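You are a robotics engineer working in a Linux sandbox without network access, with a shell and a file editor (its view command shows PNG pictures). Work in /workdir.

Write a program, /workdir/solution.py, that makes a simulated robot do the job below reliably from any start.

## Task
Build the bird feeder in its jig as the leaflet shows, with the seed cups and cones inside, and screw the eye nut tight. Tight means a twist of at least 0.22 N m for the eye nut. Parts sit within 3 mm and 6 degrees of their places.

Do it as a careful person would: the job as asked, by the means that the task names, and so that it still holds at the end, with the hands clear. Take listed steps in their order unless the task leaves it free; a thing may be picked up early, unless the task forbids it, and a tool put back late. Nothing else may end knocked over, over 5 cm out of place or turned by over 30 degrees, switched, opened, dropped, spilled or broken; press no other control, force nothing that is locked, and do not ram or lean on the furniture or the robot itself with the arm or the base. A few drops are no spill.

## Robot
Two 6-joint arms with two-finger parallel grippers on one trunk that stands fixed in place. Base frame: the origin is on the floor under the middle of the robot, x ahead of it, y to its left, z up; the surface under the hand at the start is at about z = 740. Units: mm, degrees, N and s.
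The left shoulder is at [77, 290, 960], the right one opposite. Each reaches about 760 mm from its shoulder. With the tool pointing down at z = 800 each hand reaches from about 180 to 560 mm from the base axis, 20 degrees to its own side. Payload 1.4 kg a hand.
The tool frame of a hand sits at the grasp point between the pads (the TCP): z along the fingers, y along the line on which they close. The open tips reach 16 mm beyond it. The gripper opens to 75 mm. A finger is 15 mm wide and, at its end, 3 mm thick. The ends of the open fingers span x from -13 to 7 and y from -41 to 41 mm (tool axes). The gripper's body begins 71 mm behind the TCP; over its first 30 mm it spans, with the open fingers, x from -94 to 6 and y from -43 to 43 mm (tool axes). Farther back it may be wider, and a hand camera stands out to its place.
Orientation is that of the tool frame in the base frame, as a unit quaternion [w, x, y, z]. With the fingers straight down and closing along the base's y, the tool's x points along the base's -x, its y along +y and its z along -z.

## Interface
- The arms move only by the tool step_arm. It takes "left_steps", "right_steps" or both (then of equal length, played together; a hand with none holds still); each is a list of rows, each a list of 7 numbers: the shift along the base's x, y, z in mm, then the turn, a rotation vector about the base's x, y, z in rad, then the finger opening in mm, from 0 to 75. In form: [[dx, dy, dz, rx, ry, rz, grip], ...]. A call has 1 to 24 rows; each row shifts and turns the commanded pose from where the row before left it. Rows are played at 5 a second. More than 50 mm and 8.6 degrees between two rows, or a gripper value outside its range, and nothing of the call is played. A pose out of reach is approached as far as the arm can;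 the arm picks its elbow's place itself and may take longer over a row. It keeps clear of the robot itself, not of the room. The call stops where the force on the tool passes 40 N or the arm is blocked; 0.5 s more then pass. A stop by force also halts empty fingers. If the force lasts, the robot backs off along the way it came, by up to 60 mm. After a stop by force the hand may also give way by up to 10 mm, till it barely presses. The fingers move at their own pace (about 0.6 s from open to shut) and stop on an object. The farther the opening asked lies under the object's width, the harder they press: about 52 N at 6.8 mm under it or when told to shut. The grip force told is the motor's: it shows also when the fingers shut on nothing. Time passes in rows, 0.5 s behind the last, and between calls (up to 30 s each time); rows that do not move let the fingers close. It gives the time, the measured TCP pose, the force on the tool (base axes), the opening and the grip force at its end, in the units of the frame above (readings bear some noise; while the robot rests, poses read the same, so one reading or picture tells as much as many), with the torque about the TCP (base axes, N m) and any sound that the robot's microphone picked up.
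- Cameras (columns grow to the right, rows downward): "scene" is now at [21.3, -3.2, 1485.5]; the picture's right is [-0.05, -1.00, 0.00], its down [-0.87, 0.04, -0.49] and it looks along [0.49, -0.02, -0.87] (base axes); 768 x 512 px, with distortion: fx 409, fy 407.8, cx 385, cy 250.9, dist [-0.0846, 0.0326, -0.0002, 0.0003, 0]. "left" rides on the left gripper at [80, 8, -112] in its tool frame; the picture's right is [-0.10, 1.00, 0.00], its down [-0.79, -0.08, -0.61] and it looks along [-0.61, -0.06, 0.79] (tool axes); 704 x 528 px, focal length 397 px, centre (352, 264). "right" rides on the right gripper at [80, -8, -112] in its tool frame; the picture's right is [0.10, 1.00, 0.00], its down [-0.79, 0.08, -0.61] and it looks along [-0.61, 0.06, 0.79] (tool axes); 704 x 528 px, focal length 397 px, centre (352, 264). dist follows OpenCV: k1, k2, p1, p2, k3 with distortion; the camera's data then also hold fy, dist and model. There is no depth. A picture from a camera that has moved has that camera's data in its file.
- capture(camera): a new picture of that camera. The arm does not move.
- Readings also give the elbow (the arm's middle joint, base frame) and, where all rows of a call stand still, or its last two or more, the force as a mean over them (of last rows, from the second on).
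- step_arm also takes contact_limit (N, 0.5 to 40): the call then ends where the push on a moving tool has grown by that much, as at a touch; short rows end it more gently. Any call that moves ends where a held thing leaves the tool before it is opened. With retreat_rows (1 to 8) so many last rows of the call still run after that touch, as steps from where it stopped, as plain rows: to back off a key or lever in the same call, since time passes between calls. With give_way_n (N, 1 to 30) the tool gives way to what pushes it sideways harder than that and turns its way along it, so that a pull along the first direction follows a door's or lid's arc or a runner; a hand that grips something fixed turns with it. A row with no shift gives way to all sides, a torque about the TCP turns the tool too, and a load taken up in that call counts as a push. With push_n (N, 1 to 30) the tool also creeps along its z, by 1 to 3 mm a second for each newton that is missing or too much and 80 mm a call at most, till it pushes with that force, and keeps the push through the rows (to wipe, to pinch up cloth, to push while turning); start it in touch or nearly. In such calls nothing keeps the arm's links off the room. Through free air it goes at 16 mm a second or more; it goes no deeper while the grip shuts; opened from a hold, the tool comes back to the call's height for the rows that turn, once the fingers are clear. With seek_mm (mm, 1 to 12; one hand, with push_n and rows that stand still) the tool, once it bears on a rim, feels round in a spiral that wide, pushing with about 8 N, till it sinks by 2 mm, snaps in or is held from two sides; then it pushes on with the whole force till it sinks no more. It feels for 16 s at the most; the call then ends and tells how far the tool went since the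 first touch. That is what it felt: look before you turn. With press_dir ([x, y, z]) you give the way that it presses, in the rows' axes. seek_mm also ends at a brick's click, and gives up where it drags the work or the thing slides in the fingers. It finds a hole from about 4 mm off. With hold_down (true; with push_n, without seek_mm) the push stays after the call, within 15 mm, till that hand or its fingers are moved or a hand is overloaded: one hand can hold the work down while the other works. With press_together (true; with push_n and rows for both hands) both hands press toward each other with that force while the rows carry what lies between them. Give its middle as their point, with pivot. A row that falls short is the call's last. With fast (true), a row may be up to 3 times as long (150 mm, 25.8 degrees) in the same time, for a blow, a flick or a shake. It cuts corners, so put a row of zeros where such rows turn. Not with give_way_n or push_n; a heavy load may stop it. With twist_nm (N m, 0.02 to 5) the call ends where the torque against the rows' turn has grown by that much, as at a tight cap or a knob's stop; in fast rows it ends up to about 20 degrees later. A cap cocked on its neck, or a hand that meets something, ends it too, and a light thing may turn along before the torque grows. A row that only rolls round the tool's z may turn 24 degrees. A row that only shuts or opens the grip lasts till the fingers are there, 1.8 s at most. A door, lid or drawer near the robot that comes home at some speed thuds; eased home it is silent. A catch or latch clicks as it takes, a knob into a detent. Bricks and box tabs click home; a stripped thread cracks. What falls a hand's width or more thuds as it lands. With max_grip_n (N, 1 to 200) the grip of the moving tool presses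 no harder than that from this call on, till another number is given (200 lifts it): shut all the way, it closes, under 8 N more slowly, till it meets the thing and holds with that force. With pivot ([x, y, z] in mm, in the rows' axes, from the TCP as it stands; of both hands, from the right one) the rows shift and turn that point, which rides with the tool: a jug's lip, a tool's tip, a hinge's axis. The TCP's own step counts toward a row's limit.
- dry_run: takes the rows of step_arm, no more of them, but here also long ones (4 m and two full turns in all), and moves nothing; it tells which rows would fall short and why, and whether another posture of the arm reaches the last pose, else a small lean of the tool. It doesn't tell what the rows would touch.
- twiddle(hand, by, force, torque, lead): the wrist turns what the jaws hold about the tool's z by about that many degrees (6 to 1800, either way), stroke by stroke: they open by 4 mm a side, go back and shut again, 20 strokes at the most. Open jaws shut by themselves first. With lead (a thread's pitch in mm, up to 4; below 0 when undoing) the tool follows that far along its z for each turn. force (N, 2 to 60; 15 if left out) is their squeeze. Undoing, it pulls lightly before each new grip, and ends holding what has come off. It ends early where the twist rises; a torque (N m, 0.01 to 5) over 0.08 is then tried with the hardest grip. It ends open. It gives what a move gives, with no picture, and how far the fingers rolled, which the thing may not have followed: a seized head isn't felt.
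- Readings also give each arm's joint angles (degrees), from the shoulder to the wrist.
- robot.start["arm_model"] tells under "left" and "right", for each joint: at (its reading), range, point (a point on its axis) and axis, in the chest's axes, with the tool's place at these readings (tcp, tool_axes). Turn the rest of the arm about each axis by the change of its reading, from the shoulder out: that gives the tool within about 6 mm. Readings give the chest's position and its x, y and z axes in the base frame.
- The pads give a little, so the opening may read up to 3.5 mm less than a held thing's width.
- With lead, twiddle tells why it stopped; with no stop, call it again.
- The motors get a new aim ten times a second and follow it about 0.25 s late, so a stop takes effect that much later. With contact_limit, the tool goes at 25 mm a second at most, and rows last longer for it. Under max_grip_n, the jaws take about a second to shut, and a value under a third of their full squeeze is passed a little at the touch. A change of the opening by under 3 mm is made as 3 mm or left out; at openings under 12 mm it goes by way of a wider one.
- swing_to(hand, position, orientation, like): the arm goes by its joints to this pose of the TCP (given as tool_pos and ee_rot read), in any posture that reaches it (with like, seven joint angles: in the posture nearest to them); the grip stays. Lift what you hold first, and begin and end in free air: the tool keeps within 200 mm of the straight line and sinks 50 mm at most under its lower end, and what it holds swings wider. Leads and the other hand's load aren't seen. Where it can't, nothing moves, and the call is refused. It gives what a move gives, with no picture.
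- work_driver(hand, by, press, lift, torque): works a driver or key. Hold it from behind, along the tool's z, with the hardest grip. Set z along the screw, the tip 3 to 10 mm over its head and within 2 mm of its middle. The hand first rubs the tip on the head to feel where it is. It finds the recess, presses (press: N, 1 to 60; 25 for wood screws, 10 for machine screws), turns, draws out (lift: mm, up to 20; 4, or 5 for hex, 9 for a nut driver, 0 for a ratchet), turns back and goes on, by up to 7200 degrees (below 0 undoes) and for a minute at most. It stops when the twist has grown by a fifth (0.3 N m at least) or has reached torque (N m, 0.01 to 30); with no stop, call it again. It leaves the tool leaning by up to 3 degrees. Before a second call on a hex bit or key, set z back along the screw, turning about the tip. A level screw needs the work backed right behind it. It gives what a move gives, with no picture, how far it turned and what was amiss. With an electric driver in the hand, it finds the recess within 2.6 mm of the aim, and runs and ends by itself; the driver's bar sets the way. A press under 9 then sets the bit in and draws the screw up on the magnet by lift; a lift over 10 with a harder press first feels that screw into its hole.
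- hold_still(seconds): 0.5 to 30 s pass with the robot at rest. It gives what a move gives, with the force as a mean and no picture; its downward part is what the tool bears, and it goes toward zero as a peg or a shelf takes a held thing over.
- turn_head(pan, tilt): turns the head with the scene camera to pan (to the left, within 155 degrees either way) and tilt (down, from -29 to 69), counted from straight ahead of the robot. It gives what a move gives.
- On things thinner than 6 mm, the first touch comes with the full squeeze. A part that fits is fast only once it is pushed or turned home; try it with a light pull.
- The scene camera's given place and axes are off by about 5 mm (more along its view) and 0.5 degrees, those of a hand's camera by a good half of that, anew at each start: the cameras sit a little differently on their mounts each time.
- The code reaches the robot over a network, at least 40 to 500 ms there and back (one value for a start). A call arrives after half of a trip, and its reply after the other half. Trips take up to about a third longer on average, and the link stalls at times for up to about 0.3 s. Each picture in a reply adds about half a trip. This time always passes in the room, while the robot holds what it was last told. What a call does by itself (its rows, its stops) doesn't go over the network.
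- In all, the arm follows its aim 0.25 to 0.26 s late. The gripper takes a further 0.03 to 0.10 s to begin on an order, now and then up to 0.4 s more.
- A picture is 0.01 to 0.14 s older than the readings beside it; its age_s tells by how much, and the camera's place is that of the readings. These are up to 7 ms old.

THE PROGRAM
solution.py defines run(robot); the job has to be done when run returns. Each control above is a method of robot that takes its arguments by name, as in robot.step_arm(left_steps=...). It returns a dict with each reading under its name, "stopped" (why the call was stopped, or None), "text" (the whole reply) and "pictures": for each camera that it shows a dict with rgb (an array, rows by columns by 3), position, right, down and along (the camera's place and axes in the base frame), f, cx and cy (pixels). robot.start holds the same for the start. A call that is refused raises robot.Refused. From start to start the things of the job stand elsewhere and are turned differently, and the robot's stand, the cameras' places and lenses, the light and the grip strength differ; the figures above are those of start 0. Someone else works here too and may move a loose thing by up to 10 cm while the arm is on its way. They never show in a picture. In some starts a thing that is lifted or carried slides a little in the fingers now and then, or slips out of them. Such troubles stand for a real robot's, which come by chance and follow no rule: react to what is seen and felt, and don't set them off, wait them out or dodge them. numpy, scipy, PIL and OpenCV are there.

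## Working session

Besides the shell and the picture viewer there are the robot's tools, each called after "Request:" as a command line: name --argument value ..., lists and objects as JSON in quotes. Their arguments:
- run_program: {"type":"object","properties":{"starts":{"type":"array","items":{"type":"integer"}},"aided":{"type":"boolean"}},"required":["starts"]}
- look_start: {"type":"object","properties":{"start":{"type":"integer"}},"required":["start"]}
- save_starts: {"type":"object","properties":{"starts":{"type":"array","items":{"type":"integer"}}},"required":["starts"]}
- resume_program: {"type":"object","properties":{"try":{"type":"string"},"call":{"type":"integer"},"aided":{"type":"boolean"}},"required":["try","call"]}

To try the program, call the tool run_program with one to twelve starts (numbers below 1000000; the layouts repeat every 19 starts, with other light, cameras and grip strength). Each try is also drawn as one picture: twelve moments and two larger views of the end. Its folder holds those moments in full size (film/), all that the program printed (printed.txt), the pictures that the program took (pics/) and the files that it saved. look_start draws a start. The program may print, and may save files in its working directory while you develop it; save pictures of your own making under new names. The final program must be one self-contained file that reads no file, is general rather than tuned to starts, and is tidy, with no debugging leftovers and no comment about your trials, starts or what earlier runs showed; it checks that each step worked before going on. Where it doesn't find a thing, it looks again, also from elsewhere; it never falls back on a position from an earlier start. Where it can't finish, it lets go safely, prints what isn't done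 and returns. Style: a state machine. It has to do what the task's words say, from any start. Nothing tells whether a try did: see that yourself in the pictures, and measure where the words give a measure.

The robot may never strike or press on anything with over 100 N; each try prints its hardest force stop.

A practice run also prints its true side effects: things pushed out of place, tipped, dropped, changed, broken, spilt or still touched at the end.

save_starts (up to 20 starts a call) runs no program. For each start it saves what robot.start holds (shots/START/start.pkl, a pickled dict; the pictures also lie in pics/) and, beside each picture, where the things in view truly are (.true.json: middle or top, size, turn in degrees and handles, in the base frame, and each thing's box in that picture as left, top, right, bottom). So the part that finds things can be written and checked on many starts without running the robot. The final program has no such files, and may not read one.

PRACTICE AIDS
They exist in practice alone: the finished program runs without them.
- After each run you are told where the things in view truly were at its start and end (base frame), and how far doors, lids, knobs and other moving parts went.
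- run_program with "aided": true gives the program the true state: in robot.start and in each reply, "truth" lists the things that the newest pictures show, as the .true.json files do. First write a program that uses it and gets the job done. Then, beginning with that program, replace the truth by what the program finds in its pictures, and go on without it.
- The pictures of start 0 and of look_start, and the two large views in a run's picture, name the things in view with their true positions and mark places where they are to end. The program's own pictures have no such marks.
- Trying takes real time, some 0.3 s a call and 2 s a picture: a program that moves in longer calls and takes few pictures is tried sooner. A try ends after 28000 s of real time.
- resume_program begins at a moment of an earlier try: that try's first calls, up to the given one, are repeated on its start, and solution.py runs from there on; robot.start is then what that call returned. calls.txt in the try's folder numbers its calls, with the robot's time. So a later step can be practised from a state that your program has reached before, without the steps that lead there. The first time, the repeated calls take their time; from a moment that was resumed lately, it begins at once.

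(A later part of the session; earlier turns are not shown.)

```bash
cd /workdir && cat src/e_drive.py src/f_vision.py
```

```text
# ---------------------------------------------------------------- driving the arms

DEAD_BAND = np.array([0.14, 0.27, 0.32, 0.58, 0.52, 0.52])
STICK_SLIP = np.array([0.11, 0.13, 0.16, 0.16, 0.13, 0.13])
JOINT_SETS = [list(chosen) for count in range(1, 7) for chosen in itertools.combinations(range(6), count)]


def nominal_mount(hand):
    """The hand's camera in the tool frame."""
    place = np.array([80.0, -8.0 * SIDE[hand], -112.0])
    along = unit(np.array([0, 0, -9.0]) - place)
    right = unit(np.cross(along, Z))
    return frame(place, np.array([right, np.cross(along, right), along]).T)


class Arm:
    """One arm: its readings, and a Kalman filter for how far it truly stands from them.

    The filter holds the joints' offsets, their drift with posture, a shift of the arm's base and a twist of the tool.
    """

    DRIFT = np.array([0.12, 0.15, 0.2, 0.3, 0.3, 0.25])

    def __init__(self, hand, reply):
        self.hand, self.mount = hand, nominal_mount(hand)
        self.state = np.zeros(21)
        self.cov = np.diag(np.r_[1, 1, 1.2, 2.2, 2.5, 2.2, self.DRIFT, 8, 8, 1, 1, 1, 1, np.radians([0.3] * 3)] ** 2)
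        self.q = joints_for(hand, read_pose(reply, hand))
        self.lag = np.zeros(6)
        self.grip = self.width = 75.0
        self.read(reply)

    def read(self, reply):
        q = joints_for(self.hand, read_pose(reply, self.hand))
        kept = np.exp(-(abs(q - self.q).clip(0, 1) * 0.2 + np.linalg.norm(q - self.q) / 60))
        fade = np.r_[np.ones(6), kept, np.ones(9)]
        self.state *= fade
        self.cov *= np.outer(fade, fade)
        self.cov[6:12, 6:12] += np.diag((1 - kept ** 2) * self.DRIFT ** 2)
        self.q, self.width = q, reply[self.hand + "_grip_width"]
        self.force = np.array(reply[self.hand + "_wrist_force"])

    @property
    def offsets(self):
        return self.state[:6] + self.state[6:12]

    def pose_at(self, q):
        return moved(tool_pose(self.hand, q + self.offsets), self.state[12:15]) @ nudged(np.eye(4), self.state[15:])

    @property
    def pose(self):
        return self.pose_at(self.q)

    def joints(self, poses):
        """The readings at which the tool truly has these poses."""
        bare = shift(*-self.state[12:15]) @ poses @ inverse(nudged(np.eye(4), self.state[15:]))
        return joints_for(self.hand, bare) - self.offsets

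    def camera(self):
        """The camera's pose, its covariance, and how it depends on the filter's state."""
        tool, joints = self.pose, jacobian(self.hand, self.q + self.offsets)
        camera = tool @ self.mount
        rows = lever(camera[:3, 3] - tool[:3, 3]) @ np.hstack([joints, joints, np.eye(6, 3), np.kron(np.eye(2), tool[:3, :3])])
        return camera, rows @ self.cov @ rows.T + spread(0.12, 0.03), rows

    def learn(self, pose, cov):
        """Takes in where a picture has shown the camera to be."""
        camera, before, rows = self.camera()
        gain = self.cov @ rows.T @ np.linalg.inv(before)
        self.state += gain @ twist_between(camera, pose)
        self.cov -= gain @ (before - cov) @ gain.T


class Drive:
    """Sends the arms along paths of joint angles, and leads each joint by what its friction holds back."""

    def __init__(self, robot):
        self.robot = robot
        self.arms = [Arm(hand, robot.start) for hand in HANDS]

    def other(self, arm):
        return self.arms[1 - self.arms.index(arm)]

    def call(self, control, **arguments):
        reply = getattr(self.robot, control)(**arguments)
        for arm in self.arms:
            arm.read(reply)
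        return reply

    def step(self, arm, twists, **options):
        return self.call("step_arm", **{arm.hand + "_steps": [[*map(float, twist), float(arm.grip)] for twist in twists]},
                         **options)

    def follow(self, arm, path, still=1, **options):
        """Plays the path, one row for each of its postures; returns the last reply."""
        postures = np.vstack([arm.q, *path, *[path[-1]] * still])
        lags = [arm.lag]
        for change in np.diff(postures, axis=0):
            lags.append(np.where(abs(change) > 0.02, np.sign(change) * DEAD_BAND, lags[-1]))
        commands = [tool_pose(arm.hand, q) for q in postures + lags]
        twists = [twist_between(a, b) for a, b in zip(commands, commands[1:])]
        for first in range(0, len(twists), 24):
            reply = self.step(arm, twists[first:first + 24], **options)
            if reply["stopped"]:
                arm.lag = np.zeros(6)
                return reply
        arm.lag = lags[-1] + 0.5 * (postures[-1] - arm.q).clip(-DEAD_BAND, DEAD_BAND)
        return reply

    def sweep(self, arm, postures, pace=38.0):
        """Goes through the postures, on straight lines of the joints, with a gentle start and end."""
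        corners = np.vstack([arm.q, *postures])
        fine = np.vstack([np.linspace(a, b, 40)[1:] for a, b in zip(corners, corners[1:])])
        tools = [tool_pose(arm.hand, q) for q in np.vstack([arm.q, fine])]
        spent = np.cumsum([max(mm / pace, degrees / 6.5, 1e-6) for mm, degrees in map(gap, tools, tools[1:])])
        count = int(spent[-1]) + 4
        speed = np.minimum(np.minimum(np.arange(1, count + 1), np.arange(count, 0, -1)) / 3, 1)
        times = np.cumsum(speed) / speed.sum() * spent[-1]
        path = np.array([np.interp(times, np.r_[0, spent], np.r_[first, column]) for first, column in zip(arm.q, fine.T)]).T
        return self.follow(arm, path)

    def line(self, arm, *goals, pace=10.0, still=1, **options):
        """Moves the tool through the goals on straight lines, by at most pace mm a row."""
        poses = []
        for start, goal in zip((arm.pose, *goals), goals):
            twist, (mm, degrees) = twist_between(start, goal), gap(start, goal)
            count = int(max(mm, 5 * degrees) / pace) + 1
            poses += [nudged(start, twist * (k + 1) / count) for k in range(count)]
        return self.follow(arm, arm.joints(np.array(poses)), still, **options)

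    def trim(self, arm, goal, metric, tries=5):
        """Brings the tool near the goal by small steps of as few joints as will do; returns the error left.

        The metric maps a twist of the tool to an error of which 1 is just good enough.
        """
        for _ in range(tries):
            error = metric @ twist_between(arm.pose, goal)
            if np.linalg.norm(error) < 1:
                break
            effect, options = metric @ jacobian(arm.hand, arm.q + arm.offsets), []
            for chosen in JOINT_SETS:
                change = np.zeros(6)
                change[chosen] = np.linalg.lstsq(effect[:, chosen], error, rcond=None)[0]
                scatter = np.sum((effect * STICK_SLIP)[:, chosen] ** 2)
                options.append((np.sum((effect @ change - error) ** 2) + 0.5 * scatter + 0.1 * change @ change, change))
            self.follow(arm, [arm.q + min(options, key=lambda option: option[0])[1]], still=2)
        return np.linalg.norm(metric @ twist_between(arm.pose, goal))

    def set_grip(self, arm, opening, **options):
        arm.grip = float(np.clip(opening, 0, 75))
        return self.step(arm, np.zeros((1, 6)), **options)

# ---------------------------------------------------------------- seeing

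@dataclass(eq=False)
class Body:
    """A rigid thing: its shape, its pose, the covariance of that pose, and whether its edges are looked for."""
    shape: Shape
    pose: np.ndarray
    cov: np.ndarray = None
    traced: bool = True


class View:
    """One picture, as from a pinhole camera whose pose is x right, y down, z along."""

    BINS = 8

    def __init__(self, picture):
        self.focal = np.array([picture["f"], picture.get("fy", picture["f"])], float)
        self.middle = np.array([picture["cx"], picture["cy"]], float)
        image = np.ascontiguousarray(picture["rgb"]).astype(np.float32)
        if "dist" in picture:
            matrix = np.array([[self.focal[0], 0, self.middle[0]], [0, self.focal[1], self.middle[1]], [0, 0, 1]])
            image = cv2.undistort(image, matrix, np.array(picture["dist"], float))
        self.rgb = image
        self.size = np.array(image.shape[1::-1])
        axes = Rotation.from_matrix(np.array([picture[k] for k in ("right", "down", "along")]).T).as_matrix()
        self.pose = frame(picture["position"], axes)
        self.told = self.pose.copy()
        self.cov = None
        self.channels = cv2.GaussianBlur(image @ np.float32([[0.33, 0.9, -0.45], [0.34, -0.9, -0.45], [0.33, 0, 0.9]]),
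                                         (0, 0), 0.7)
        self._maps = {}

    def project(self, points):
        local = (points - self.pose[:3, 3]) @ self.pose[:3, :3]
        return local[..., :2] / np.maximum(local[..., 2:], 1e-3) * self.focal + self.middle

    def rays(self, pixels):
        flat = (np.atleast_2d(pixels) - self.middle) / self.focal
        return unit(np.c_[flat, np.ones(len(flat))] @ self.pose[:3, :3].T)

    def on_plane(self, pixels, height):
        rays = self.rays(pixels)
        return self.pose[:3, 3] + rays * ((height - self.pose[2, 3]) / rays[:, 2:])

    def inside(self, pixels, margin=4):
        return ((pixels > margin) & (pixels < self.size - margin)).all(-1)

    def pixel_motion(self, points):
        """How the points' pixels move as the points move: n x 2 x 3."""
        local = (points - self.pose[:3, 3]) @ self.pose[:3, :3]
        axes = self.pose[:3, :3].T
        return (axes[None, :2] - (local[:, :2] / local[:, 2:])[:, :, None] * axes[2]) \
            * (self.focal[None, :, None] / local[:, 2, None, None])

    def sample(self, image, pixels):
        flat = pixels.reshape(-1, pixels.shape[-2], 2).astype(np.float32) if pixels.ndim > 2 \
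            else pixels[:, None].astype(np.float32)
        return cv2.remap(image, flat, None, cv2.INTER_LINEAR, borderMode=cv2.BORDER_REPLICATE) \
            .reshape(*pixels.shape[:-1], -1)

    def edge_map(self, blur):
        """For each edge direction, how much edge lies near each pixel, less what is common there."""
        if not self._maps:
            smooth = cv2.GaussianBlur(self.channels, (0, 0), 0.7)
            gx, gy = cv2.Sobel(smooth, cv2.CV_32F, 1, 0, scale=0.125), cv2.Sobel(smooth, cv2.CV_32F, 0, 1, scale=0.125)
            ones = np.ones(3, np.float32)
            xx, yy, xy = (gx * gx) @ ones, (gy * gy) @ ones, (gx * gy) @ ones
            contrast = np.sqrt(xx + yy) / (smooth[..., 0] + 25)
            contrast = np.maximum(contrast - 0.8 * cv2.GaussianBlur(np.minimum(contrast, 0.04), (0, 0), 3), 0)
            strength = contrast / (contrast + 0.02)
            angle = np.arctan2(2 * xy, xx - yy)
            self._maps[0] = [strength * np.maximum(np.cos(angle - 2 * np.pi * k / self.BINS), 0) ** 3
                             for k in range(self.BINS)]
        if blur not in self._maps:
            self._maps[blur] = np.array([cv2.GaussianBlur(layer, (0, 0), blur) for layer in self._maps[0]]) * np.sqrt(blur)
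        return self._maps[blur]

    def edge_scores(self, points, bins, blur):
        """For each set of edge points, how much edge of their directions lies there."""
        return self.edge_at(self.project(points), bins, blur).mean(-1)

    def edge_at(self, pixels, bins, blur):
        column, row = ((pixels[..., k] + 0.5).astype(int).clip(0, self.size[k] - 1) for k in (0, 1))
        return self.edge_map(blur)[bins, row, column]


def in_sight(eye, points, bodies):
    """Which of the points none of the bodies hides from the eye."""
    depth = np.linalg.norm(points - eye, axis=1)
    rays, seen = (points - eye) / depth[:, None], np.ones(len(points), bool)
    for body in bodies:
        near = rays_near(eye, rays, apply(body.pose, body.shape.centre), body.shape.radius)
        near = near[seen[near]]
        if len(near):
            axes = body.pose[:3, :3]
            seen[near] = body.shape.cast((eye - body.pose[:3, 3]) @ axes, rays[near] @ axes) > depth[near] - 0.2
    return seen


class Trace:
    """The model edges that a view should show, as points in their bodies' frames."""

    def __init__(self, view, bodies, traced=None, pitch=4.0):
        self.view, self.bodies = view, bodies
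        eye, columns = view.pose[:3, 3], []
        for index, body in enumerate(bodies):
            if not (body.traced if traced is None else body in traced):
                continue
            place, tangent, out, first, second, smooth, length, rank = body.shape.outline
            sight = place - (eye - body.pose[:3, 3]) @ body.pose[:3, :3]
            distance = np.linalg.norm(sight, axis=1)
            seen = length * np.linalg.norm(np.cross(tangent, sight), axis=1) * view.focal[0] / distance ** 2
            keep = (rank * pitch < seen) & (~smooth | ((first * sight).sum(1) * (second * sight).sum(1) < 0))
            keep &= view.inside(view.project(apply(body.pose, place)))
            columns.append(np.c_[place[keep], tangent[keep], apply(body.pose, place[keep] + 0.3 * out[keep]),
                                 np.full(keep.sum(), index)])
        table = np.vstack(columns + [np.zeros((0, 10))])
        table = table[in_sight(eye, table[:, 6:9], bodies)]
        self.place, self.tangent, self.owner = table[:, :3], table[:, 3:6], table[:, 9].astype(int)
        self.update()

    def update(self):
        poses = np.array([body.pose for body in self.bodies])[self.owner]
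        self.points = np.einsum("nij,nj->ni", poses[:, :3, :3], self.place) + poses[:, :3, 3]
        self.pixels = self.view.project(self.points)
        self.motion = self.view.pixel_motion(self.points)
        self.along = unit(np.einsum("nij,njk,nk->ni", self.motion, poses[:, :3, :3], self.tangent))
        self.across = self.along[:, ::-1] * (-1, 1)

    def of(self, bodies):
        return np.isin(self.owner, [i for i, body in enumerate(self.bodies) if body in bodies])

    def bins(self):
        return (np.arctan2(self.across[:, 1], self.across[:, 0]) / np.pi * View.BINS).round().astype(int) % View.BINS

    def jacobian(self, origin):
        """Pixel motion for a twist of the points about the origin: n x 2 x 6."""
        return np.concatenate([self.motion, np.cross((self.points - origin)[:, None], self.motion)], axis=2)

    def measure(self, reach):
        """Finds the picture's edges across each model edge: their offsets and how clear they are."""
        steps = np.arange(-reach - 2, reach + 3)
        grid = self.pixels[:, None] + steps[:, None] * self.across[:, None]
        profile = sum(self.view.sample(self.view.channels, grid + k * self.along[:, None]) for k in (-1.5, 0, 1.5)) / 3
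        slope = np.linalg.norm(profile[:, 2:] - profile[:, :-2], axis=2) / 2
        before, here, after = slope[:, :-2], slope[:, 1:-1], slope[:, 2:]
        contrast = np.maximum(here - 0.6, 0) / (profile[:, 2:-2, 0] + 25)
        self.clarity = np.where((here >= before) & (here > after), contrast ** 2 / (contrast ** 2 + 0.018 ** 2), 0)
        self.offsets = steps[2:-2] + 0.5 * (after - before) / np.maximum(2 * here - before - after, 1e-6)
        self.anchor, self.normal = self.pixels.copy(), self.across.copy()

    def match(self, width):
        """For each point, the offset to the likeliest edge and the weight that it deserves."""
        offsets = self.offsets - ((self.pixels - self.anchor) * self.normal).sum(1)[:, None]
        likely = self.clarity * np.exp(-0.5 * (offsets / width) ** 2)
        rows, best = np.arange(len(offsets)), likely.argmax(1)
        return offsets[rows, best], likely[rows, best] ** 2 / (likely.sum(1) + 0.05)

    def support(self, bodies=None):
        """How well the picture's edges bear the model out (0 to 1), and over how many points."""
        chosen = np.ones(len(self.owner), bool) if bodies is None else self.of(bodies)
        if not chosen.any():
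            return 0.0, 0
        return self.match(1.0)[1][chosen].mean(), int(chosen.sum())


def search(traces, movers, origin, cov, count=1500):
    """The twist about the origin, drawn from cov, that lays the movers' edges best on those of the pictures."""
    root = np.linalg.cholesky(cov + 1e-12 * np.eye(6))
    sets = []
    for trace in traces:
        chosen = np.flatnonzero(trace.of(movers))
        if len(chosen) > 5:
            chosen = chosen[np.linspace(0, len(chosen) - 1, min(len(chosen), 260)).astype(int)]
            sets.append((trace.view, trace.pixels[chosen].astype(np.float32),
                         (trace.jacobian(origin)[chosen] @ root).reshape(-1, 6).astype(np.float32), trace.bins()[chosen]))
    if not sets:
        return np.zeros(6)
    stacked = np.vstack([motion for _, _, motion, _ in sets])
    values, vectors = np.linalg.eigh(2 * stacked.T @ stacked / len(stacked))
    draws = np.vstack([np.zeros(6), 1.2 * RNG.standard_normal((count, 6))])
    widest = np.sqrt(values[-1])
    for blur in [b for b in (8, 4) if widest > 1.5 * b] + [2, 2, 1, 1]:
        score = -0.002 * (draws ** 2).sum(1)
        for view, pixels, motion, bins in sets:
            tried = pixels + (draws.astype(np.float32) @ motion.T).reshape(len(draws), -1, 2)
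            score += view.edge_at(tried, bins, blur).sum(1) * 2 / len(stacked)
        best = draws[np.argsort(-score)[:count // 40]]
        step = 1 / np.sqrt(values / (0.5 * blur) ** 2 + 4)
        draws = np.vstack([best, np.repeat(best, 20, 0) + (RNG.standard_normal((20 * len(best), 6)) * step) @ vectors.T])
    return root @ best[0]


def adjust(traces, free, widths=(3, 2, 1.4, 1, 0.8, 0.8), ties=(), priors=None):
    """Moves the free views and bodies till the edges agree; returns the covariance of each.

    A tie (a, b, pose of b in a, covariance) holds two of them together.
    """
    slots = {item: slice(6 * k, 6 * k + 6) for k, item in enumerate(free)}
    priors = priors or {item: item.pose for item in free}
    for trace in traces:
        trace.update()
    traces = [trace for trace in traces if len(trace.owner)]
    for trace in traces:
        trace.measure(int(2.5 * widths[0]) + 1)
    for width in widths:
        information, pull = 1e-9 * np.eye(6 * len(free)), np.zeros(6 * len(free))
        for item, slot in slots.items():
            if item.cov is not None:
                weight = np.linalg.inv(item.cov)
                information[slot, slot] += weight
                pull[slot] += weight @ twist_between(item.pose, priors[item])
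        for a, b, relative, cov in ties:
            rows = np.zeros((6, len(pull)))
            rows[:, slots[b]] = np.eye(6)
            if a in slots:
                rows[:, slots[a]] = -lever(b.pose[:3, 3] - a.pose[:3, 3])
            weighted = rows.T @ np.linalg.inv(cov)
            information += weighted @ rows
            pull += weighted @ twist_between(b.pose, a.pose @ relative)
        for trace in traces:
            offset, weight = trace.match(width)
            rows, across = np.zeros((len(offset), len(pull))), np.einsum("ni,nij->nj", trace.normal, trace.motion)
            for item, slot in slots.items():
                chosen, sign = (slice(None), -1) if item is trace.view else (trace.of([item]), 1)
                rows[chosen, slot] = sign * np.c_[across[chosen], np.cross(trace.points[chosen] - item.pose[:3, 3], across[chosen])]
            weighted = rows.T * (weight / width ** 2)
            information += weighted @ rows
            pull += weighted @ offset
        cov = np.linalg.inv(information)
        step = cov @ pull
        for item, slot in slots.items():
            item.pose = nudged(item.pose, step[slot])
        for trace in traces:
            trace.update()
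    return {item: cov[slot, slot] for item, slot in slots.items()}
```

```bash
cd /workdir && cat src/g_world.py src/i_hands.py
```

```text
# ---------------------------------------------------------------- what is known of the table

@dataclass(eq=False)
class Part(Body):
    """A part of the kit, with how deep it sits in its rack, its seat once it is in, and the arm that holds it."""
    kind: Kind = None
    travel: float = 0.0
    seat: Seat = None
    holder: Arm = None
    in_hand: np.ndarray = None
    play: np.ndarray = None


@lru_cache(None)
def fingers(opening):
    return Shape(*finger(-1, opening), *finger(1, opening), spacing=1)


def turned_cov(pose, cov):
    axes = np.kron(np.eye(2), pose[:3, :3])
    return axes @ cov @ axes.T


class World:
    """The jig, the parts and the robot's surroundings, kept up to date by looking."""

    def __init__(self, robot, drive):
        self.robot, self.drive = robot, drive
        self.kit, self.fixtures, self.solids, self.parts = None, [], [], []

    def set_kit(self, kit):
        self.kit = kit
        self.fixtures = [Body(BASE, kit), Body(JIG_AND_RACKS, kit)]
        self.solids = [Body(MAT, kit), Body(TABLE, kit, traced=False), Body(LEAFLET, kit, traced=False),
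                       Body(ROBOT_STAND, np.eye(4), traced=False)]
        self.parts = [Part(kind.shape, kit @ pose, spread(0.5, 0.3), kind=kind, travel=travel) for kind, pose, travel in RACKED]

    def capture(self, camera):
        return View(self.robot.capture(camera=camera)["pictures"][camera])

    def refresh(self):
        """Brings up to date what goes with the arms."""
        self.solids[3].pose = shift(*np.mean([arm.state[12:15] for arm in self.drive.arms], axis=0))
        for part in self.parts:
            if part.holder:
                part.pose = part.holder.pose @ part.in_hand

    def bodies(self):
        """All that shows in a picture or hides something in it."""
        self.refresh()
        grippers = [Body(gripper(round(arm.width)), arm.pose, traced=False) for arm in self.drive.arms]
        return self.fixtures + [self.solids[0], self.solids[3]] + self.parts + grippers

    def room(self, arm=None, without=(), coming=()):
        """What the arm must keep clear of; with no arm named, all but the arms."""
        self.refresh()
        bodies = self.fixtures + [part for part in self.parts if part not in without and part.holder in (None, arm and self.drive.other(arm))]
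        if arm is None:
            return Room(bodies, self.solids)
        other = self.drive.other(arm)
        return Room(bodies, self.solids, [points for pose in (other.pose, *coming) for points in arm_skin(other, pose, other.width)])

    def find_kit(self, view):
        """Finds the jig and its racks in the scene camera's picture; returns whether it did."""
        height = TABLE_HEIGHT - TABLE_TOP
        self.set_kit(shift(450, 0, height))
        trace = Trace(view, self.fixtures + self.solids[:1] + self.parts, pitch=8)
        points = apply(inverse(self.kit), trace.points[::len(trace.points) // 300 + 1])
        bins = trace.bins()[::len(trace.points) // 300 + 1]
        places = np.array(list(itertools.product(range(280, 640, 7), range(-260, 260, 7), [height])), np.float32)
        guesses = []
        for yaw in range(-15, 16, 3):
            scores = view.edge_scores(places[:, None] + apply(turn(Z, yaw), points).astype(np.float32), bins, 2)
            guesses.append((scores.max(), shift(*places[scores.argmax()]) @ turn(Z, yaw)))
        self.set_kit(max(guesses, key=lambda guess: guess[0])[1])
        view.cov = spread(8, 1.5)
        bodies = self.fixtures + self.solids[:1] + self.parts
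        support, _ = self.locate(view, bodies).support()
        kit = view.told @ inverse(view.pose) @ self.kit
        sight = kit[:3, 3] - view.told[:3, 3]
        kit = shift(*view.told[:3, 3] + sight * (height - view.told[2, 3]) / sight[2]) @ turn(Z, np.degrees(np.arctan2(kit[1, 0], kit[0, 0])))
        view.pose = kit @ inverse(self.kit) @ view.pose
        self.set_kit(kit)
        return support > 0.2

    @staticmethod
    def locate(view, bodies, traced=None):
        """Moves the view till the picture fits the bodies."""
        priors, trace = {view: view.pose}, Trace(view, bodies, traced)
        view.pose = nudged(view.pose, -search([trace], bodies, view.pose[:3, 3], view.cov))
        adjust([Trace(view, bodies, traced)], [view], priors=priors)
        trace = Trace(view, bodies, traced)
        adjust([trace], [view], (1.4, 1, 0.8), priors=priors)
        return trace

    def calibrate_mount(self, arm):
        """Finds how the hand's camera sits, from its view of the fingers at several openings."""
        views = []
        for opening in (75, 40, 14):
            self.drive.set_grip(arm, opening)
            views.append((self.capture(arm.hand), fingers(round(arm.width, 1))))
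        self.drive.set_grip(arm, 75)
        arm.mount = fit_mount(views, nominal_mount(arm.hand))

    def look(self, arms, *focus):
        """Takes a picture with each of these hands' cameras, and corrects from them the arms and the parts in focus.

        Returns for each part how well the pictures bear it out.
        """
        bodies, views, priors, ties = self.bodies(), {}, {}, []
        landmarks = [body for body in bodies if body.traced and body not in focus and not getattr(body, "holder", None)]
        for arm in arms:
            view = views[arm] = self.capture(arm.hand)
            view.pose, view.cov, _ = arm.camera()
            priors[view] = view.pose
            trace = Trace(view, bodies, landmarks)
            if len(trace.owner) > 60:
                view.pose = nudged(view.pose, -search([trace], landmarks, view.pose[:3, 3], 1.5 * view.cov, 600))
                adjust([Trace(view, bodies, landmarks)], [view], (2, 1.4, 1), priors=priors)
        for part in focus:
            if part.holder:
                view, relative = views[part.holder], inverse(part.holder.mount) @ part.in_hand
                part.pose, part.cov, doubt = view.pose @ relative, None, turned_cov(part.holder.pose, part.play)
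                ties.append((view, part, relative, doubt))
            else:
                priors[part] = part.pose
                doubt = part.cov + (0 if len(trace.owner) > 60 else lever(part.pose[:3, 3] - view.pose[:3, 3]) @ view.cov @ lever(part.pose[:3, 3] - view.pose[:3, 3]).T)
            traces = [Trace(view, bodies, [part], 2) for view in views.values()]
            part.pose = nudged(part.pose, search(traces, [part], part.pose[:3, 3], doubt))
        for widths in ((2, 1.4, 1), (1.2, 1, 0.8, 0.8)):
            traces = [Trace(view, bodies, traced, pitch) for view in views.values() for traced, pitch in ((landmarks, 4), (focus, 2))]
            covs = adjust(traces, [*views.values(), *focus], widths, ties, priors)
        for arm, view in views.items():
            arm.learn(view.pose, covs[view])
        supports = []
        for part in focus:
            shares, counts = np.array([trace.support([part]) for trace in traces]).T
            supports.append(shares @ counts / max(counts.sum(), 20))
            part.cov = covs[part] + spread(0.3, 0.2)
            if part.holder:
                part.in_hand = part.holder.mount @ inverse(views[part.holder].pose) @ part.pose
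        self.last = views, traces
        return supports


def fit_mount(views, mount):
    """The camera's pose in the tool frame that fits these pairs of view and fingers."""
    tool, traces = Body(None, np.eye(4), spread(2.8, 0.25)), []
    for view, shape in views:
        view.pose, tool.shape = mount, shape
        traces.append(Trace(view, [tool], pitch=2))
    tool.pose = nudged(tool.pose, search(traces, [tool], np.zeros(3), tool.cov))
    adjust(traces, [tool], priors={tool: np.eye(4)})
    return inverse(tool.pose) @ mount


# ---------------------------------------------------------------- the hands' moves

class Trouble(Exception):
    """A move could not be made, or did not end as it should."""


def aim_metric(tool, point, sizes, axes=np.eye(3)):
    """Weighs a twist of the tool by what it does at the point; sizes are the mm and degrees that may pass, along the axes."""
    weights = 1 / np.r_[sizes[:3], np.radians(sizes[3:])]
    return (weights[:, None] * np.kron(np.eye(2), axes.T)) @ lever(point - tool[:3, 3])


class Hands:
    """Moves that keep clear of what the world holds."""

    def __init__(self, drive, world):
        self.drive, self.world = drive, world

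    def load(self, arm):
        return next(((part.shape, part.in_hand) for part in self.world.parts if part.holder is arm), None)

    def try_go(self, arm, pose):
        room, load, goal = self.world.room(arm), self.load(arm), arm.joints(pose)
        if room.clearance(arm, pose, arm.width, load) < 2:
            return False
        postures = route(room, arm, goal, arm.width, load)
        if postures is not None and self.drive.sweep(arm, postures)["stopped"]:
            raise Trouble("the arm was stopped on its way")
        return postures is not None

    def park(self, arm):
        pose = frame((290, -410 * SIDE[arm.hand], 1000), np.diag([-1.0, 1.0, -1.0]))
        return gap(arm.pose, pose)[0] < 20 or self.try_go(arm, pose)

    def go(self, arm, pose, *coming):
        """Brings the tool to the pose; the other arm makes room for that and for the poses that are to come."""
        other = self.drive.other(arm)
        crowded = Room([], [], arm_skin(other, other.pose, other.width))
        if min(crowded.clearance(arm, goal, 75, self.load(arm)) for goal in (pose, *coming)) < FREE or not self.try_go(arm, pose):
            self.park(other)
            if not self.try_go(arm, pose):
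                raise Trouble("no way was found for the arm")

    def watch(self, arm, points, side, ignore=(), coming=(), **span):
        """Puts the hand where its camera sees most of the points, best along the side; returns whether it is there."""
        target = points.mean(0)
        poses = np.vstack([viewpoints(arm, target, **span), arm.pose[None]])
        cameras, q = poses @ arm.mount, arm.joints(poses)
        sight = target - cameras[:, :3, 3]
        bound = (1.5 * (1 - abs(unit(sight) @ side)) ** 2 + np.linalg.norm(sight, axis=1) / 200 + np.exp(-slack(q) / 8)
                 + np.linalg.norm(q - arm.q, axis=1) / 300 + RNG.random(len(q)) * 0.1)
        bound[-1] -= 0.4
        room = self.world.room(arm, coming=coming)
        hiders = [body for body in self.world.bodies()[:-2] if body not in ignore]
        other = self.drive.other(arm)
        hiders.append(Body(gripper(round(other.width)), coming[-1] if coming else other.pose))
        costs = np.full(len(poses), np.inf)
        for k in np.argsort(bound):
            if bound[k] > costs.min() or np.isfinite(costs).sum() > 60:
                break
            if room.clearance(arm, poses[k], arm.width) >= FREE:
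                local = apply(inverse(cameras[k]), points)
                seen = in_sight(cameras[k, :3, 3], points, hiders + [Body(gripper(round(arm.width)), poses[k])])
                seen &= (abs(local[:, :2]) < local[:, 2:] * (0.85, 0.63)).all(1)
                costs[k] = bound[k] - 2 * np.log(seen.mean() + 1e-3)
        return any(k == len(poses) - 1 or self.try_go(arm, poses[k]) for k in np.argsort(costs)[:3] if costs[k] < 9)
```

```bash
cd /workdir && cat src/h_plan.py; cat dev/hook.py dev/x2.py dev/all.py dev/viz.py dev/mk.sh
```

```text
# ---------------------------------------------------------------- planning

FREE = 14.0
CELL = 16.0
SPHERE = unit(RNG.standard_normal((120, 3)))


class Room:
    """All that a hand must keep clear of: small things as points, large ones as solids."""

    def __init__(self, bodies, solids, extra=()):
        self.solids = [(solid.shape, inverse(solid.pose)) for solid in solids]
        self.points = np.vstack([apply(body.pose, body.shape.skin) for body in bodies] + list(extra))
        index = (self.points / CELL).round().astype(int)
        _, first, self.cell_of = np.unique(index @ (1, 1 << 10, 1 << 20), return_index=True, return_inverse=True)
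        self.cells = index[first] * CELL
        self.tree = cKDTree(self.cells)

    def clear_of(self, shape, pose):
        """How far the shape at this pose is from everything, up to FREE."""
        back, reach = inverse(pose), FREE + 0.87 * CELL
        near = np.linalg.norm(self.cells - apply(pose, shape.centre), axis=1) < shape.radius + reach
        near[near] = shape.distance(apply(back, self.cells[near])) < reach
        nearest = shape.distance(apply(back, self.points[near[self.cell_of]])).min(initial=FREE) if near.any() else FREE
        own = apply(pose, shape.wire)
        return min([nearest] + [solid.distance(apply(place, own)).min() for solid, place in self.solids])

    def clearance(self, arm, pose, opening, load=None):
        """The room left round an arm with its tool at this pose; load is (shape, pose in the tool)."""
        q = arm.joints(pose)
        if slack(q) < 0:
            return -np.inf
        nearest = self.clear_of(gripper(round(opening)), pose)
        if load is not None and nearest > 0:
            nearest = min(nearest, self.clear_of(load[0], pose @ load[1]))
        if nearest > 0:
            centres = ball_centres(arm.hand, q + arm.offsets)
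            room = np.min([self.tree.query(centres)[0] - CELL / 2]
                          + [solid.distance(apply(place, centres)) for solid, place in self.solids], axis=0)
            nearest = min(nearest, (room - BALL_RADII)[2:].min())
        return nearest

    def way_out(self, arm, pose, directions, opening, load=None, need=0.5):
        """The first straight way from the pose into free room: its end and the least clearance on it."""
        start = self.clearance(arm, pose, opening, load)
        for direction in directions if start >= need else ():
            least = start
            for distance in (6, 13, 21, 30, 40, 52, 66, 82, 100, 120):
                end = moved(pose, unit(direction) * distance)
                clear = self.clearance(arm, end, opening, load)
                least = min(least, clear)
                if clear < max(need, min(start - 1, 3)):
                    break
                if clear >= FREE and distance > 20:
                    return end, least
        return None


@dataclass
class Hold:
    """A way to hold a part at one place, with the straight ways to it for the empty and the loaded hand."""
    arm: object
    grasp: np.ndarray
    width: float
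    part: np.ndarray
    opening: float
    empty_out: np.ndarray
    loaded_out: np.ndarray
    cost: float

    @property
    def pose(self):
        return self.part @ self.grasp


class Spot:
    """A place where a part is taken or put. The part leaves it against the way, and is free after the travel."""

    def __init__(self, room, kind, poses, way, travel, gaps, stops=(0,)):
        self.room, self.kind, self.way, self.travel, self.gaps = room, kind, way, travel, gaps
        self.poses = np.array([moved(pose, -way * stop) for stop in stops for pose in poses])
        self.stops = np.repeat(stops, len(poses))
        self.bounds, self.holds = {}, {}

    def bound(self, arm):
        """For each grasp and pose, the least that its hold can cost."""
        if arm not in self.bounds:
            tools = self.poses[None] @ self.kind.grasps[0][:, None]
            lifted = tools.copy()
            lifted[..., :3, 3] += np.outer(self.stops - self.travel - 15, self.way)
            room = np.minimum(slack(arm.joints(tools)), slack(arm.joints(lifted)))
            lean = np.degrees(np.arccos(-tools[..., 2, 2].clip(-1, 1)))
            cost = 3 * np.exp(-room / 8) + (lean / 45) ** 2 + (self.stops > 0) * 2 + 0.05 * self.stops
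            self.bounds[arm] = np.where((room >= 0) & (lean < 110), cost, np.inf)
        return self.bounds[arm]

    def check(self, arm, index):
        """Works out the cheapest hold of this grasp that is still in doubt."""
        bounds = self.bound(arm)[index]
        choice = bounds.argmin()
        hold = self.try_hold(arm, self.kind.grasps[0][index], self.kind.grasps[1][index], choice)
        if hold is not None:
            hold.cost += bounds[choice]
            if (arm, index) not in self.holds or hold.cost < self.holds[arm, index].cost:
                self.holds[arm, index] = hold
        bounds[choice] = np.inf

    def least(self, arm, index):
        """The least cost for this grasp, and its hold if that is settled."""
        bound, hold = self.bound(arm)[index].min(), self.holds.get((arm, index))
        return (hold.cost, hold) if hold is not None and hold.cost <= bound + 0.5 else (bound, None)

    def try_hold(self, arm, grasp, width, choice):
        part, room = self.poses[choice], self.room
        pose, travel = part @ grasp, self.travel - self.stops[choice] + 4
        if room.clearance(arm, pose, width + 2 * self.gaps[-1]) < 0.5:
            return None
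        least = min(room.clearance(arm, moved(pose, -self.way * step), width)
                    for step in np.linspace(0, travel, int(travel / 12) + 2))
        back, home = -pose[:3, 2], unit((arm_base(arm.hand) - pose[:3, 3]) * (1, 1, 0))
        loaded = least >= 0.5 and room.way_out(
            arm, moved(pose, -self.way * travel), (Z - self.way, Z, Z + home, Z + back, back, *(Z + 2 * s * X for s in SIGNS)),
            width, (self.kind.shape, inverse(grasp)), 0.2)
        if not loaded:
            return None
        beside = RoomWith(room, self.kind.shape, part)
        for rank, gap_ in enumerate(self.gaps):
            opening = min(width + 2 * gap_, 75)
            empty = beside.way_out(arm, pose, (back, back + Z, Z, -self.way), opening)
            if empty:
                tight = min(least, room.clearance(arm, pose, opening))
                return Hold(arm, grasp, width, part, opening, empty[0], loaded[0], 0.7 * rank + 3 * np.exp(-tight / 2.5))
        return None


class RoomWith(Room):
    """A room with one more part in it."""

    def __init__(self, room, shape, pose):
        self.__dict__.update(room.__dict__)
        self.part = apply(pose, shape.skin)

    def clear_of(self, shape, pose):
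        return min(super().clear_of(shape, pose), shape.distance(apply(inverse(pose), self.part)).min())


def best_transfer(arms, source, target, limit=20.0):
    """The cheapest pair of holds that takes a part from one spot to another in one hand, or None."""
    own = source.kind.grasps[2]
    queue = [(cost, k, index) for k, arm in enumerate(arms)
             for index, cost in enumerate(own + source.bound(arm).min(1) + target.bound(arm).min(1)) if cost < limit]
    queue += [(own[index], arms.index(arm), index) for arm, index in {**source.holds, **target.holds} if arm in arms]
    heapq.heapify(queue)
    while queue:
        _, k, index = heapq.heappop(queue)
        (first, taken), (second, put) = source.least(arms[k], index), target.least(arms[k], index)
        cost = own[index] + first + second
        if cost >= limit:
            continue
        if not queue or cost <= queue[0][0] + 0.2:
            if taken and put:
                return cost, taken, put
            (source if put else target).check(arms[k], index)
        heapq.heappush(queue, (cost, k, index))
    return None


def arm_skin(arm, pose, opening):
    """Points that stand a little out from the arm with its tool at this pose."""
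    centres = ball_centres(arm.hand, arm.joints(pose) + arm.offsets)
    balls = centres[:, None] + SPHERE * (BALL_RADII[:, None, None] + 15)
    hand = apply(pose, gripper(round(opening)).skin)
    return [balls.reshape(-1, 3), hand, (hand[::12, None] + 15 * SPHERE[:12]).reshape(-1, 3)]


def passable(room, arm, start, end, opening, load):
    """Whether the arm keeps clear on the straight line between two postures."""
    count = int((abs(end - start) @ (9, 9, 7, 5, 4, 2.5)) / 22) + 2
    shares = np.linspace(0, 1, count)
    ends = [min(room.clearance(arm, arm.pose_at(q), opening, load) - 2, FREE - 4) for q in (start, end)]
    need = np.minimum(np.minimum(ends[0] + 3 * np.arange(count), ends[1] + 3 * np.arange(count)[::-1]), FREE - 4)
    order = np.argsort((np.arange(count) * 0.618 + 0.5) % 1)
    return all(room.clearance(arm, arm.pose_at(start + shares[k] * (end - start)), opening, load) >= need[k] for k in order)


def route(room, arm, goal, opening, load=None):
    """Postures that lead the arm from where it is to the goal posture without touching anything, or None."""
    nodes = [arm.q, goal]

    def raised(q, height):
        pose = arm.pose_at(q)
        home = unit((arm_base(arm.hand) - pose[:3, 3]) * (1, 1, 0))
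        return [arm.joints(moved(pose, height * (Z + share * home))) for share in (0, 0.8)] + [q - (0, height / 8, 0, 0, 0, 0)]

    known = {}
    for heights, strays in (((), 0), ((40, 90, 160), 6), ((25, 220), 30)):
        fresh = [q for end in nodes[:2] for height in heights for q in raised(end, height)]
        fresh += [nodes[0] + RNG.random(6) * (goal - nodes[0]) + RNG.normal((0, -18, -10, 0, 0, 0), (10, 12, 15, 15, 12, 25))
                  for _ in range(strays)]
        nodes += [q for q in fresh if room.clearance(arm, arm.pose_at(q), opening, load) >= FREE]
        table = np.array(nodes)
        lengths = np.linalg.norm((table[:, None] - table) * (1, 1, 1, 0.6, 0.6, 0.5), axis=2) + 6
        for _ in range(120):
            for pair, good in known.items():
                lengths[pair] = lengths[pair[::-1]] = lengths[pair] if good else np.inf
            before = dijkstra(lengths, indices=1, return_predecessors=True)[1]
            if before[0] < 0:
                break
            path = [0]
            while path[-1] != 1:
                path.append(before[path[-1]])
            for pair in zip(path, path[1:]):
                if pair not in known:
                    known[pair] = passable(room, arm, nodes[pair[0]], nodes[pair[1]], opening, load)
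                if not known[pair]:
                    break
            else:
                return [nodes[k] for k in path[1:]]
    return None


def viewpoints(arm, target, distances=(190, 240), rises=(15, 30, 45, 60, 80)):
    """Tool poses within reach from which the hand's camera sees the target above the fingers."""
    place = arm.mount[:3, 3]
    aim = frame(place, rotation(np.radians(-19) * Y))
    poses = np.array([shift(*target) @ turn(Z, azimuth) for azimuth in range(0, 360, 20)])[:, None] @ np.array(
        [turn(Y, 90 + rise) @ turn(Z, roll) @ shift(z=-distance) @ inverse(aim)
         for rise in rises for roll in range(-135, 181, 45) for distance in distances])
    return poses[slack(arm.joints(poses)) > 4]


# ---- development only
import pickle, time, traceback
np.set_printoptions(precision=2, suppress=True, linewidth=220)
LOG = {'calls': [], 'looks': []}
class Rec:
    def __init__(s, robot): s._r = robot; s.start = robot.start; s.Refused = robot.Refused; s.n = 0; s.last = robot.start
    def __getattr__(s, name):
        def f(**k):
            r = getattr(s._r, name)(**k); s.n += 1
            if 'left_tool_pos' in r: s.last = r
            LOG['calls'].append((s.n, name, k, {a: b for a, b in r.items() if a != 'pictures'}))
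            if r.get('stopped'): print('   [%d] stopped:' % s.n, r['stopped'])
            elif 'out of reach' in r.get('text', ''): print('   [%d] OUT OF REACH' % s.n)
            return r
        return f
_capture = World.capture
def capture(self, camera):
    v = _capture(self, camera); v.n = self.robot.n; v.camera = camera; return v
World.capture = capture
_look = World.look
def look(self, arms, *focus):
    before = {a: a.camera() for a in arms}; pre = [p.holder.pose @ p.in_hand if p.holder else p.pose for p in focus]; t = time.process_time()
    out = _look(self, arms, *focus); views, traces = self.last
    txt = ''
    for k, (a, v) in enumerate(views.items()):
        e = twist_between(before[a][0], v.pose); su = traces[2 * k].support()
        txt += ' %s#%d d%.1f/%.2f s%.2f(%d)' % (a.hand[0], v.n, np.linalg.norm(e[:3]), np.degrees(np.linalg.norm(e[3:])), su[0], su[1])
    for p, b, s in zip(focus, pre, out):
        txt += ' | %s %s s%.2f' % (p.kind.name, twist_between(b, p.pose) * [1, 1, 1, 57.3, 57.3, 57.3], s)
    print('   look' + txt, '%.1fs' % (time.process_time() - t))
    LOG['looks'].append(dict(views=[(v.n, v.camera, v.pose) for v in views.values()], kit=self.kit,
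        parts=[(p.kind.name, p.pose, p in focus) for p in self.parts], arms={a.hand: (a.q, a.pose, a.width, a.mount, a.state.copy()) for a in self.drive.arms},
        before={a.hand: before[a][:2] for a in arms}))
    return out
World.look = look
def dump(): pickle.dump(LOG, open('log.pkl', 'wb'))
def run(robot):
    try: main(Rec(robot))
    except Exception: print(traceback.format_exc())
    dump()
def main(robot):
    d=Drive(robot); w=World(robot,d); h=Hands(d,w); L,R=d.arms
    print(w.find_kit(View(robot.start['pictures']['scene'])),w.kit[:3,3])
    K=w.kit; DOWN=np.diag([-1.,1,-1])
    for a in d.arms: h.park(a)
    for a in d.arms:
        w.calibrate_mount(a); print(a.hand,'mount',twist_between(nominal_mount(a.hand),a.mount)*[1,1,1,57,57,57])
    for a in d.arms:
        s=-SIDE[a.hand]
        for p,ry,rz in(((-60,s*150,190),-10,0),((-90,s*100,150),-25,-s*40)):
            h.go(a,K@frame(p,rotation(Z*np.radians(rz))@rotation(Y*np.radians(ry))@DOWN)); w.look([a])
        h.park(a)
    for a in d.arms:
        s=-SIDE[a.hand]; o=d.other(a)
        for op,rz in((75,s*20),(20,-s*60)):
            d.set_grip(a,op)
            h.go(a,K@frame((-70,s*20,110),rotation(Z*np.radians(rz))@rotation(Y*np.radians(-15))@DOWN)); w.look([a])
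            pts=apply(a.pose,np.array([[x,y,z] for x in(-10,8) for y in(-op/2-5,op/2+5) for z in(0,18)]))
            for side in(a.pose[:3,1],a.pose[:3,0],unit(a.pose[:3,0]+a.pose[:3,1]+a.pose[:3,2])):
                if h.watch(o,pts,side,distances=(170,200),rises=(10,20,35,50)): w.look([a,o])
        h.park(o); d.set_grip(a,0)
        for ry in(0,-25,-45,15):
            T=K@frame((-55,s*78,40),rotation(Y*np.radians(ry))@DOWN)
            try: h.go(a,T)
            except Trouble as e: print(e); continue
            w.look([a]); d.line(a,moved(T,-20*Z)); w.look([a])
            r=d.line(a,moved(T,-38*Z),pace=2,contact_limit=4); print('touch',ry,(inverse(K)@a.pose)[:3,3],a.force)
            w.look([a]); print('   tips',apply(inverse(K)@a.pose,np.array([[-9,0,10],[-3,0,16],[3.5,0,16],[6,0,10.]]))[:,2])
            d.line(a,moved(T,25*Z))
        h.park(a); d.set_grip(a,75)
import glob as _g
for _f in sorted(_g.glob('/workdir/src/*.py')): exec(compile(open(_f).read(),_f,'exec'))
exec(open('/workdir/dev/viz.py').read())
JS={0:(445,-75),2:(445,-75),1:(495,-25),3:(445,-25),9:(445,-25),11:(445,-25),16:(445,-25),4:(495,-125),8:(495,-125),14:(495,-125),5:(395,75),6:(445,75),18:(445,75),7:(395,-25),10:(395,25),17:(395,25),12:(445,-125),13:(495,25),15:(495,-75)}
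import json,glob,pickle,time,os,sys
np.set_printoptions(precision=2, suppress=True, linewidth=200)
def load(f):
    c=json.load(open(f[:-4]+'.json')); c['rgb']=cv2.imread(f)[...,::-1]; return c
def overlay(view,bodies,s=2,crop=None,traced=None,pitch=2,label=None):
    tr=Trace(view,bodies,traced,pitch)
    x0,y0,x1,y1=crop or (0,0,*view.size)
    im=view.rgb[y0:y1,x0:x1,::-1]; im=(im/np.percentile(im,99.5)).clip(0,1)**.8*255
    im=cv2.resize(im.astype(np.uint8),None,fx=s,fy=s,interpolation=cv2.INTER_CUBIC)
    for p in tr.pixels:
        q=((p-(x0,y0)+.5)*s-.5).round().astype(int)
        if 0<=q[0]<im.shape[1] and 0<=q[1]<im.shape[0]: im[q[1],q[0]]=(255,255,0)
    if label: cv2.putText(im,label,(4,14),0,.5,(0,255,255),1)
    return im
def stack(ims,out='/workdir/pics/z.png',n=1):
    h=max(i.shape[0] for i in ims); w=max(i.shape[1] for i in ims)
    ims=[cv2.copyMakeBorder(i,0,(h-i.shape[0]) if n>1 else 0,0,w-i.shape[1],0) for i in ims]
    while len(ims)%n: ims.append(ims[0]*0)
    cv2.imwrite(out,np.vstack([np.hstack(ims[i:i+n]) for i in range(0,len(ims),n)]))
#!/bin/bash
cd /workdir; cat "$@" > solution.py; python3 -m py_compile solution.py && echo ok
```

View /workdir/start0/pics/000_scene.png

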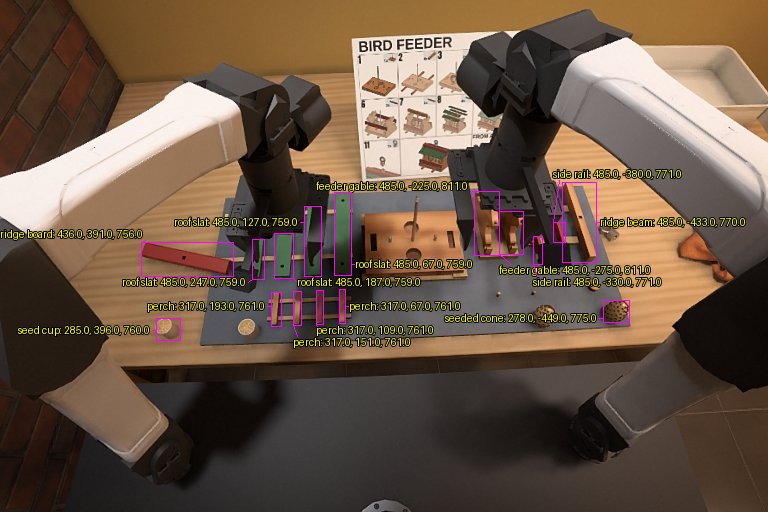

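```bash
cd /workdir && ls runs/008_start16 runs/008_start16/pics | head -80; cat runs/008_start16/printed.txt | head -60
```

```text
runs/008_start16:
calls.txt
film
film.png
log.pkl
pics
printed.txt
solution.py

runs/008_start16/pics:
000_left.json
000_left.png
000_right.json
000_right.png
000_scene.json
000_scene.png
005_left.json
005_left.png
007_left.json
007_left.png
009_left.json
009_left.png
013_right.json
013_right.png
015_right.json
015_right.png
017_right.json
017_right.png
021_left.json
021_left.png
023_left.json
023_left.png
027_right.json
027_right.png
030_right.json
030_right.png
035_left.json
035_left.png
039_left.json
039_left.png
043_left.json
043_left.png
045_left.json
045_left.png
047_left.json
047_left.png
051_left.json
051_left.png
053_left.json
053_left.png
055_left.json
055_left.png
059_left.json
059_left.png
061_left.json
061_left.png
064_left.json
064_left.png
068_left.json
068_left.png
070_left.json
070_left.png
072_left.json
072_left.png
080_right.json
080_right.png
084_right.json
084_right.png
088_right.json
088_right.png
091_right.json
091_right.png
093_right.json
093_right.png
097_right.json
097_right.png
099_right.json
099_right.png
101_right.json
101_right.png
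True [442.26 -19.84 778.  ]
left mount [ 2.11 -0.49 -1.04  0.16 -0.23 -0.22]
right mount [ 6.73  2.37 -1.77 -0.32  0.03 -0.19]
   look l#18 d0.0/0.00 s0.00(0) 0.0s
   look l#20 d0.0/0.00 s0.00(0) 0.1s
   look r#23 d0.0/0.00 s0.00(0) 0.0s
   look r#25 d0.0/0.00 s0.00(0) 0.1s
   look l#29 d0.0/0.00 s0.00(0) 0.1s
   look l#32 d0.0/0.00 s0.00(0) 0.0s
   look l#35 d0.0/0.00 s0.00(0) 0.1s
   look l#37 d0.0/0.00 s0.00(0) 0.1s
   [38] stopped: stopped in row 3 (left hand): the force on the tool changed by as much as was asked; the commanded pose now lies on the row's line, as far along as the tool got
touch 0 [-56.71  77.81  17.4 ] [ 0.5 -1.2  3.2]
   look l#39 d0.0/0.00 s0.00(0) 0.0s
   tips [7.33 1.38 1.43 7.45]
   look l#42 d0.0/0.00 s0.00(0) 0.0s
   look l#44 d0.0/0.00 s0.00(0) 0.1s
   [45] stopped: stopped in row 6 (left hand): the force on the tool changed by as much as was asked; the commanded pose now lies on the row's line, as far along as the tool got
touch -25 [-53.41  78.43  13.5 ] [-0.4  2.1 -0.8]
   look l#46 d0.0/0.00 s0.00(0) 0.1s
   tips [ 8.28  0.3  -2.47  1.9 ]
   look l#49 d0.0/0.00 s0.00(0) 0.0s
   look l#51 d0.0/0.00 s0.00(0) 0.0s
   [52] stopped: stopped in row 7 (left hand): the force on the tool changed by as much as was asked; the commanded pose now lies on the row's line, as far along as the tool got
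touch -45 [-54.72  79.02  10.7 ] [-1.2  0.3 -0.3]
   look l#53 d0.0/0.00 s0.00(0) 0.0s
   tips [10.03  1.55 -3.06 -0.6 ]
   look l#56 d0.0/0.00 s0.00(0) 0.1s
   look l#58 d0.0/0.00 s0.00(0) 0.0s
   [59] stopped: stopped in row 5 (left hand): the force on the tool changed by as much as was asked; the commanded pose now lies on the row's line, as far along as the tool got
touch 15 [-54.71  77.12  15.8 ] [ 4.5 -2.2  4.1]
   look l#60 d0.0/0.00 s0.00(0) 0.0s
   tips [ 3.83 -0.43  1.23  7.67]
   look r#66 d0.0/0.00 s0.00(0) 0.1s
   look r#69 d0.0/0.00 s0.00(0) 0.1s
   look r#72 d0.0/0.00 s0.00(0) 0.1s
   look r#74 d0.0/0.00 s0.00(0) 0.1s
   [75] stopped: stopped in row 3 (right hand): the force on the tool changed by as much as was asked; the commanded pose now lies on the row's line, as far along as the tool got
touch 0 [-56.62 -77.89  16.9 ] [-0.4 -0.2  2.5]
   look r#76 d0.0/0.00 s0.00(0) 0.1s
   tips [6.86 0.89 0.91 6.92]
   look r#79 d0.0/0.00 s0.00(0) 0.1s
   look r#81 d0.0/0.00 s0.00(0) 0.1s
   [82] stopped: stopped in row 3 (right hand): the force on the tool changed by as much as was asked; the commanded pose now lies on the row's line, as far along as the tool got
touch -25 [-57.41 -79.09  22.1 ] [0.7 1.6 4.4]
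   look r#83 d0.0/0.00 s0.00(0) 0.1s
   tips [16.78  8.82  6.1  10.51]
   look r#86 d0.0/0.00 s0.00(0) 0.1s
   look r#88 d0.0/0.00 s0.00(0) 0.1s
   [89] stopped: stopped in row 3 (right hand): the force on the tool changed by as much as was asked; the commanded pose now lies on the row's line, as far along as the tool got
touch -45 [-47.92 -77.74  24.7 ] [-0.4  0.4  0.4]
   look r#90 d0.0/0.00 s0.00(0) 0.1s
   tips [24.44 15.96 11.22 13.49]
   look r#93 d0.0/0.00 s0.00(0) 0.1s
   look r#95 d0.0/0.00 s0.00(0) 0.1s
   [96] stopped: stopped in row 4 (right hand): the force on the tool changed by as much as was asked; the commanded pose now lies on the row's line, as far along as the tool got
touch 15 [-60.01 -79.51  16.7 ] [3.8 1.8 3.1]
   look r#97 d0.0/0.00 s0.00(0) 0.1s
   tips [4.63 0.49 2.25 8.7 ]
```

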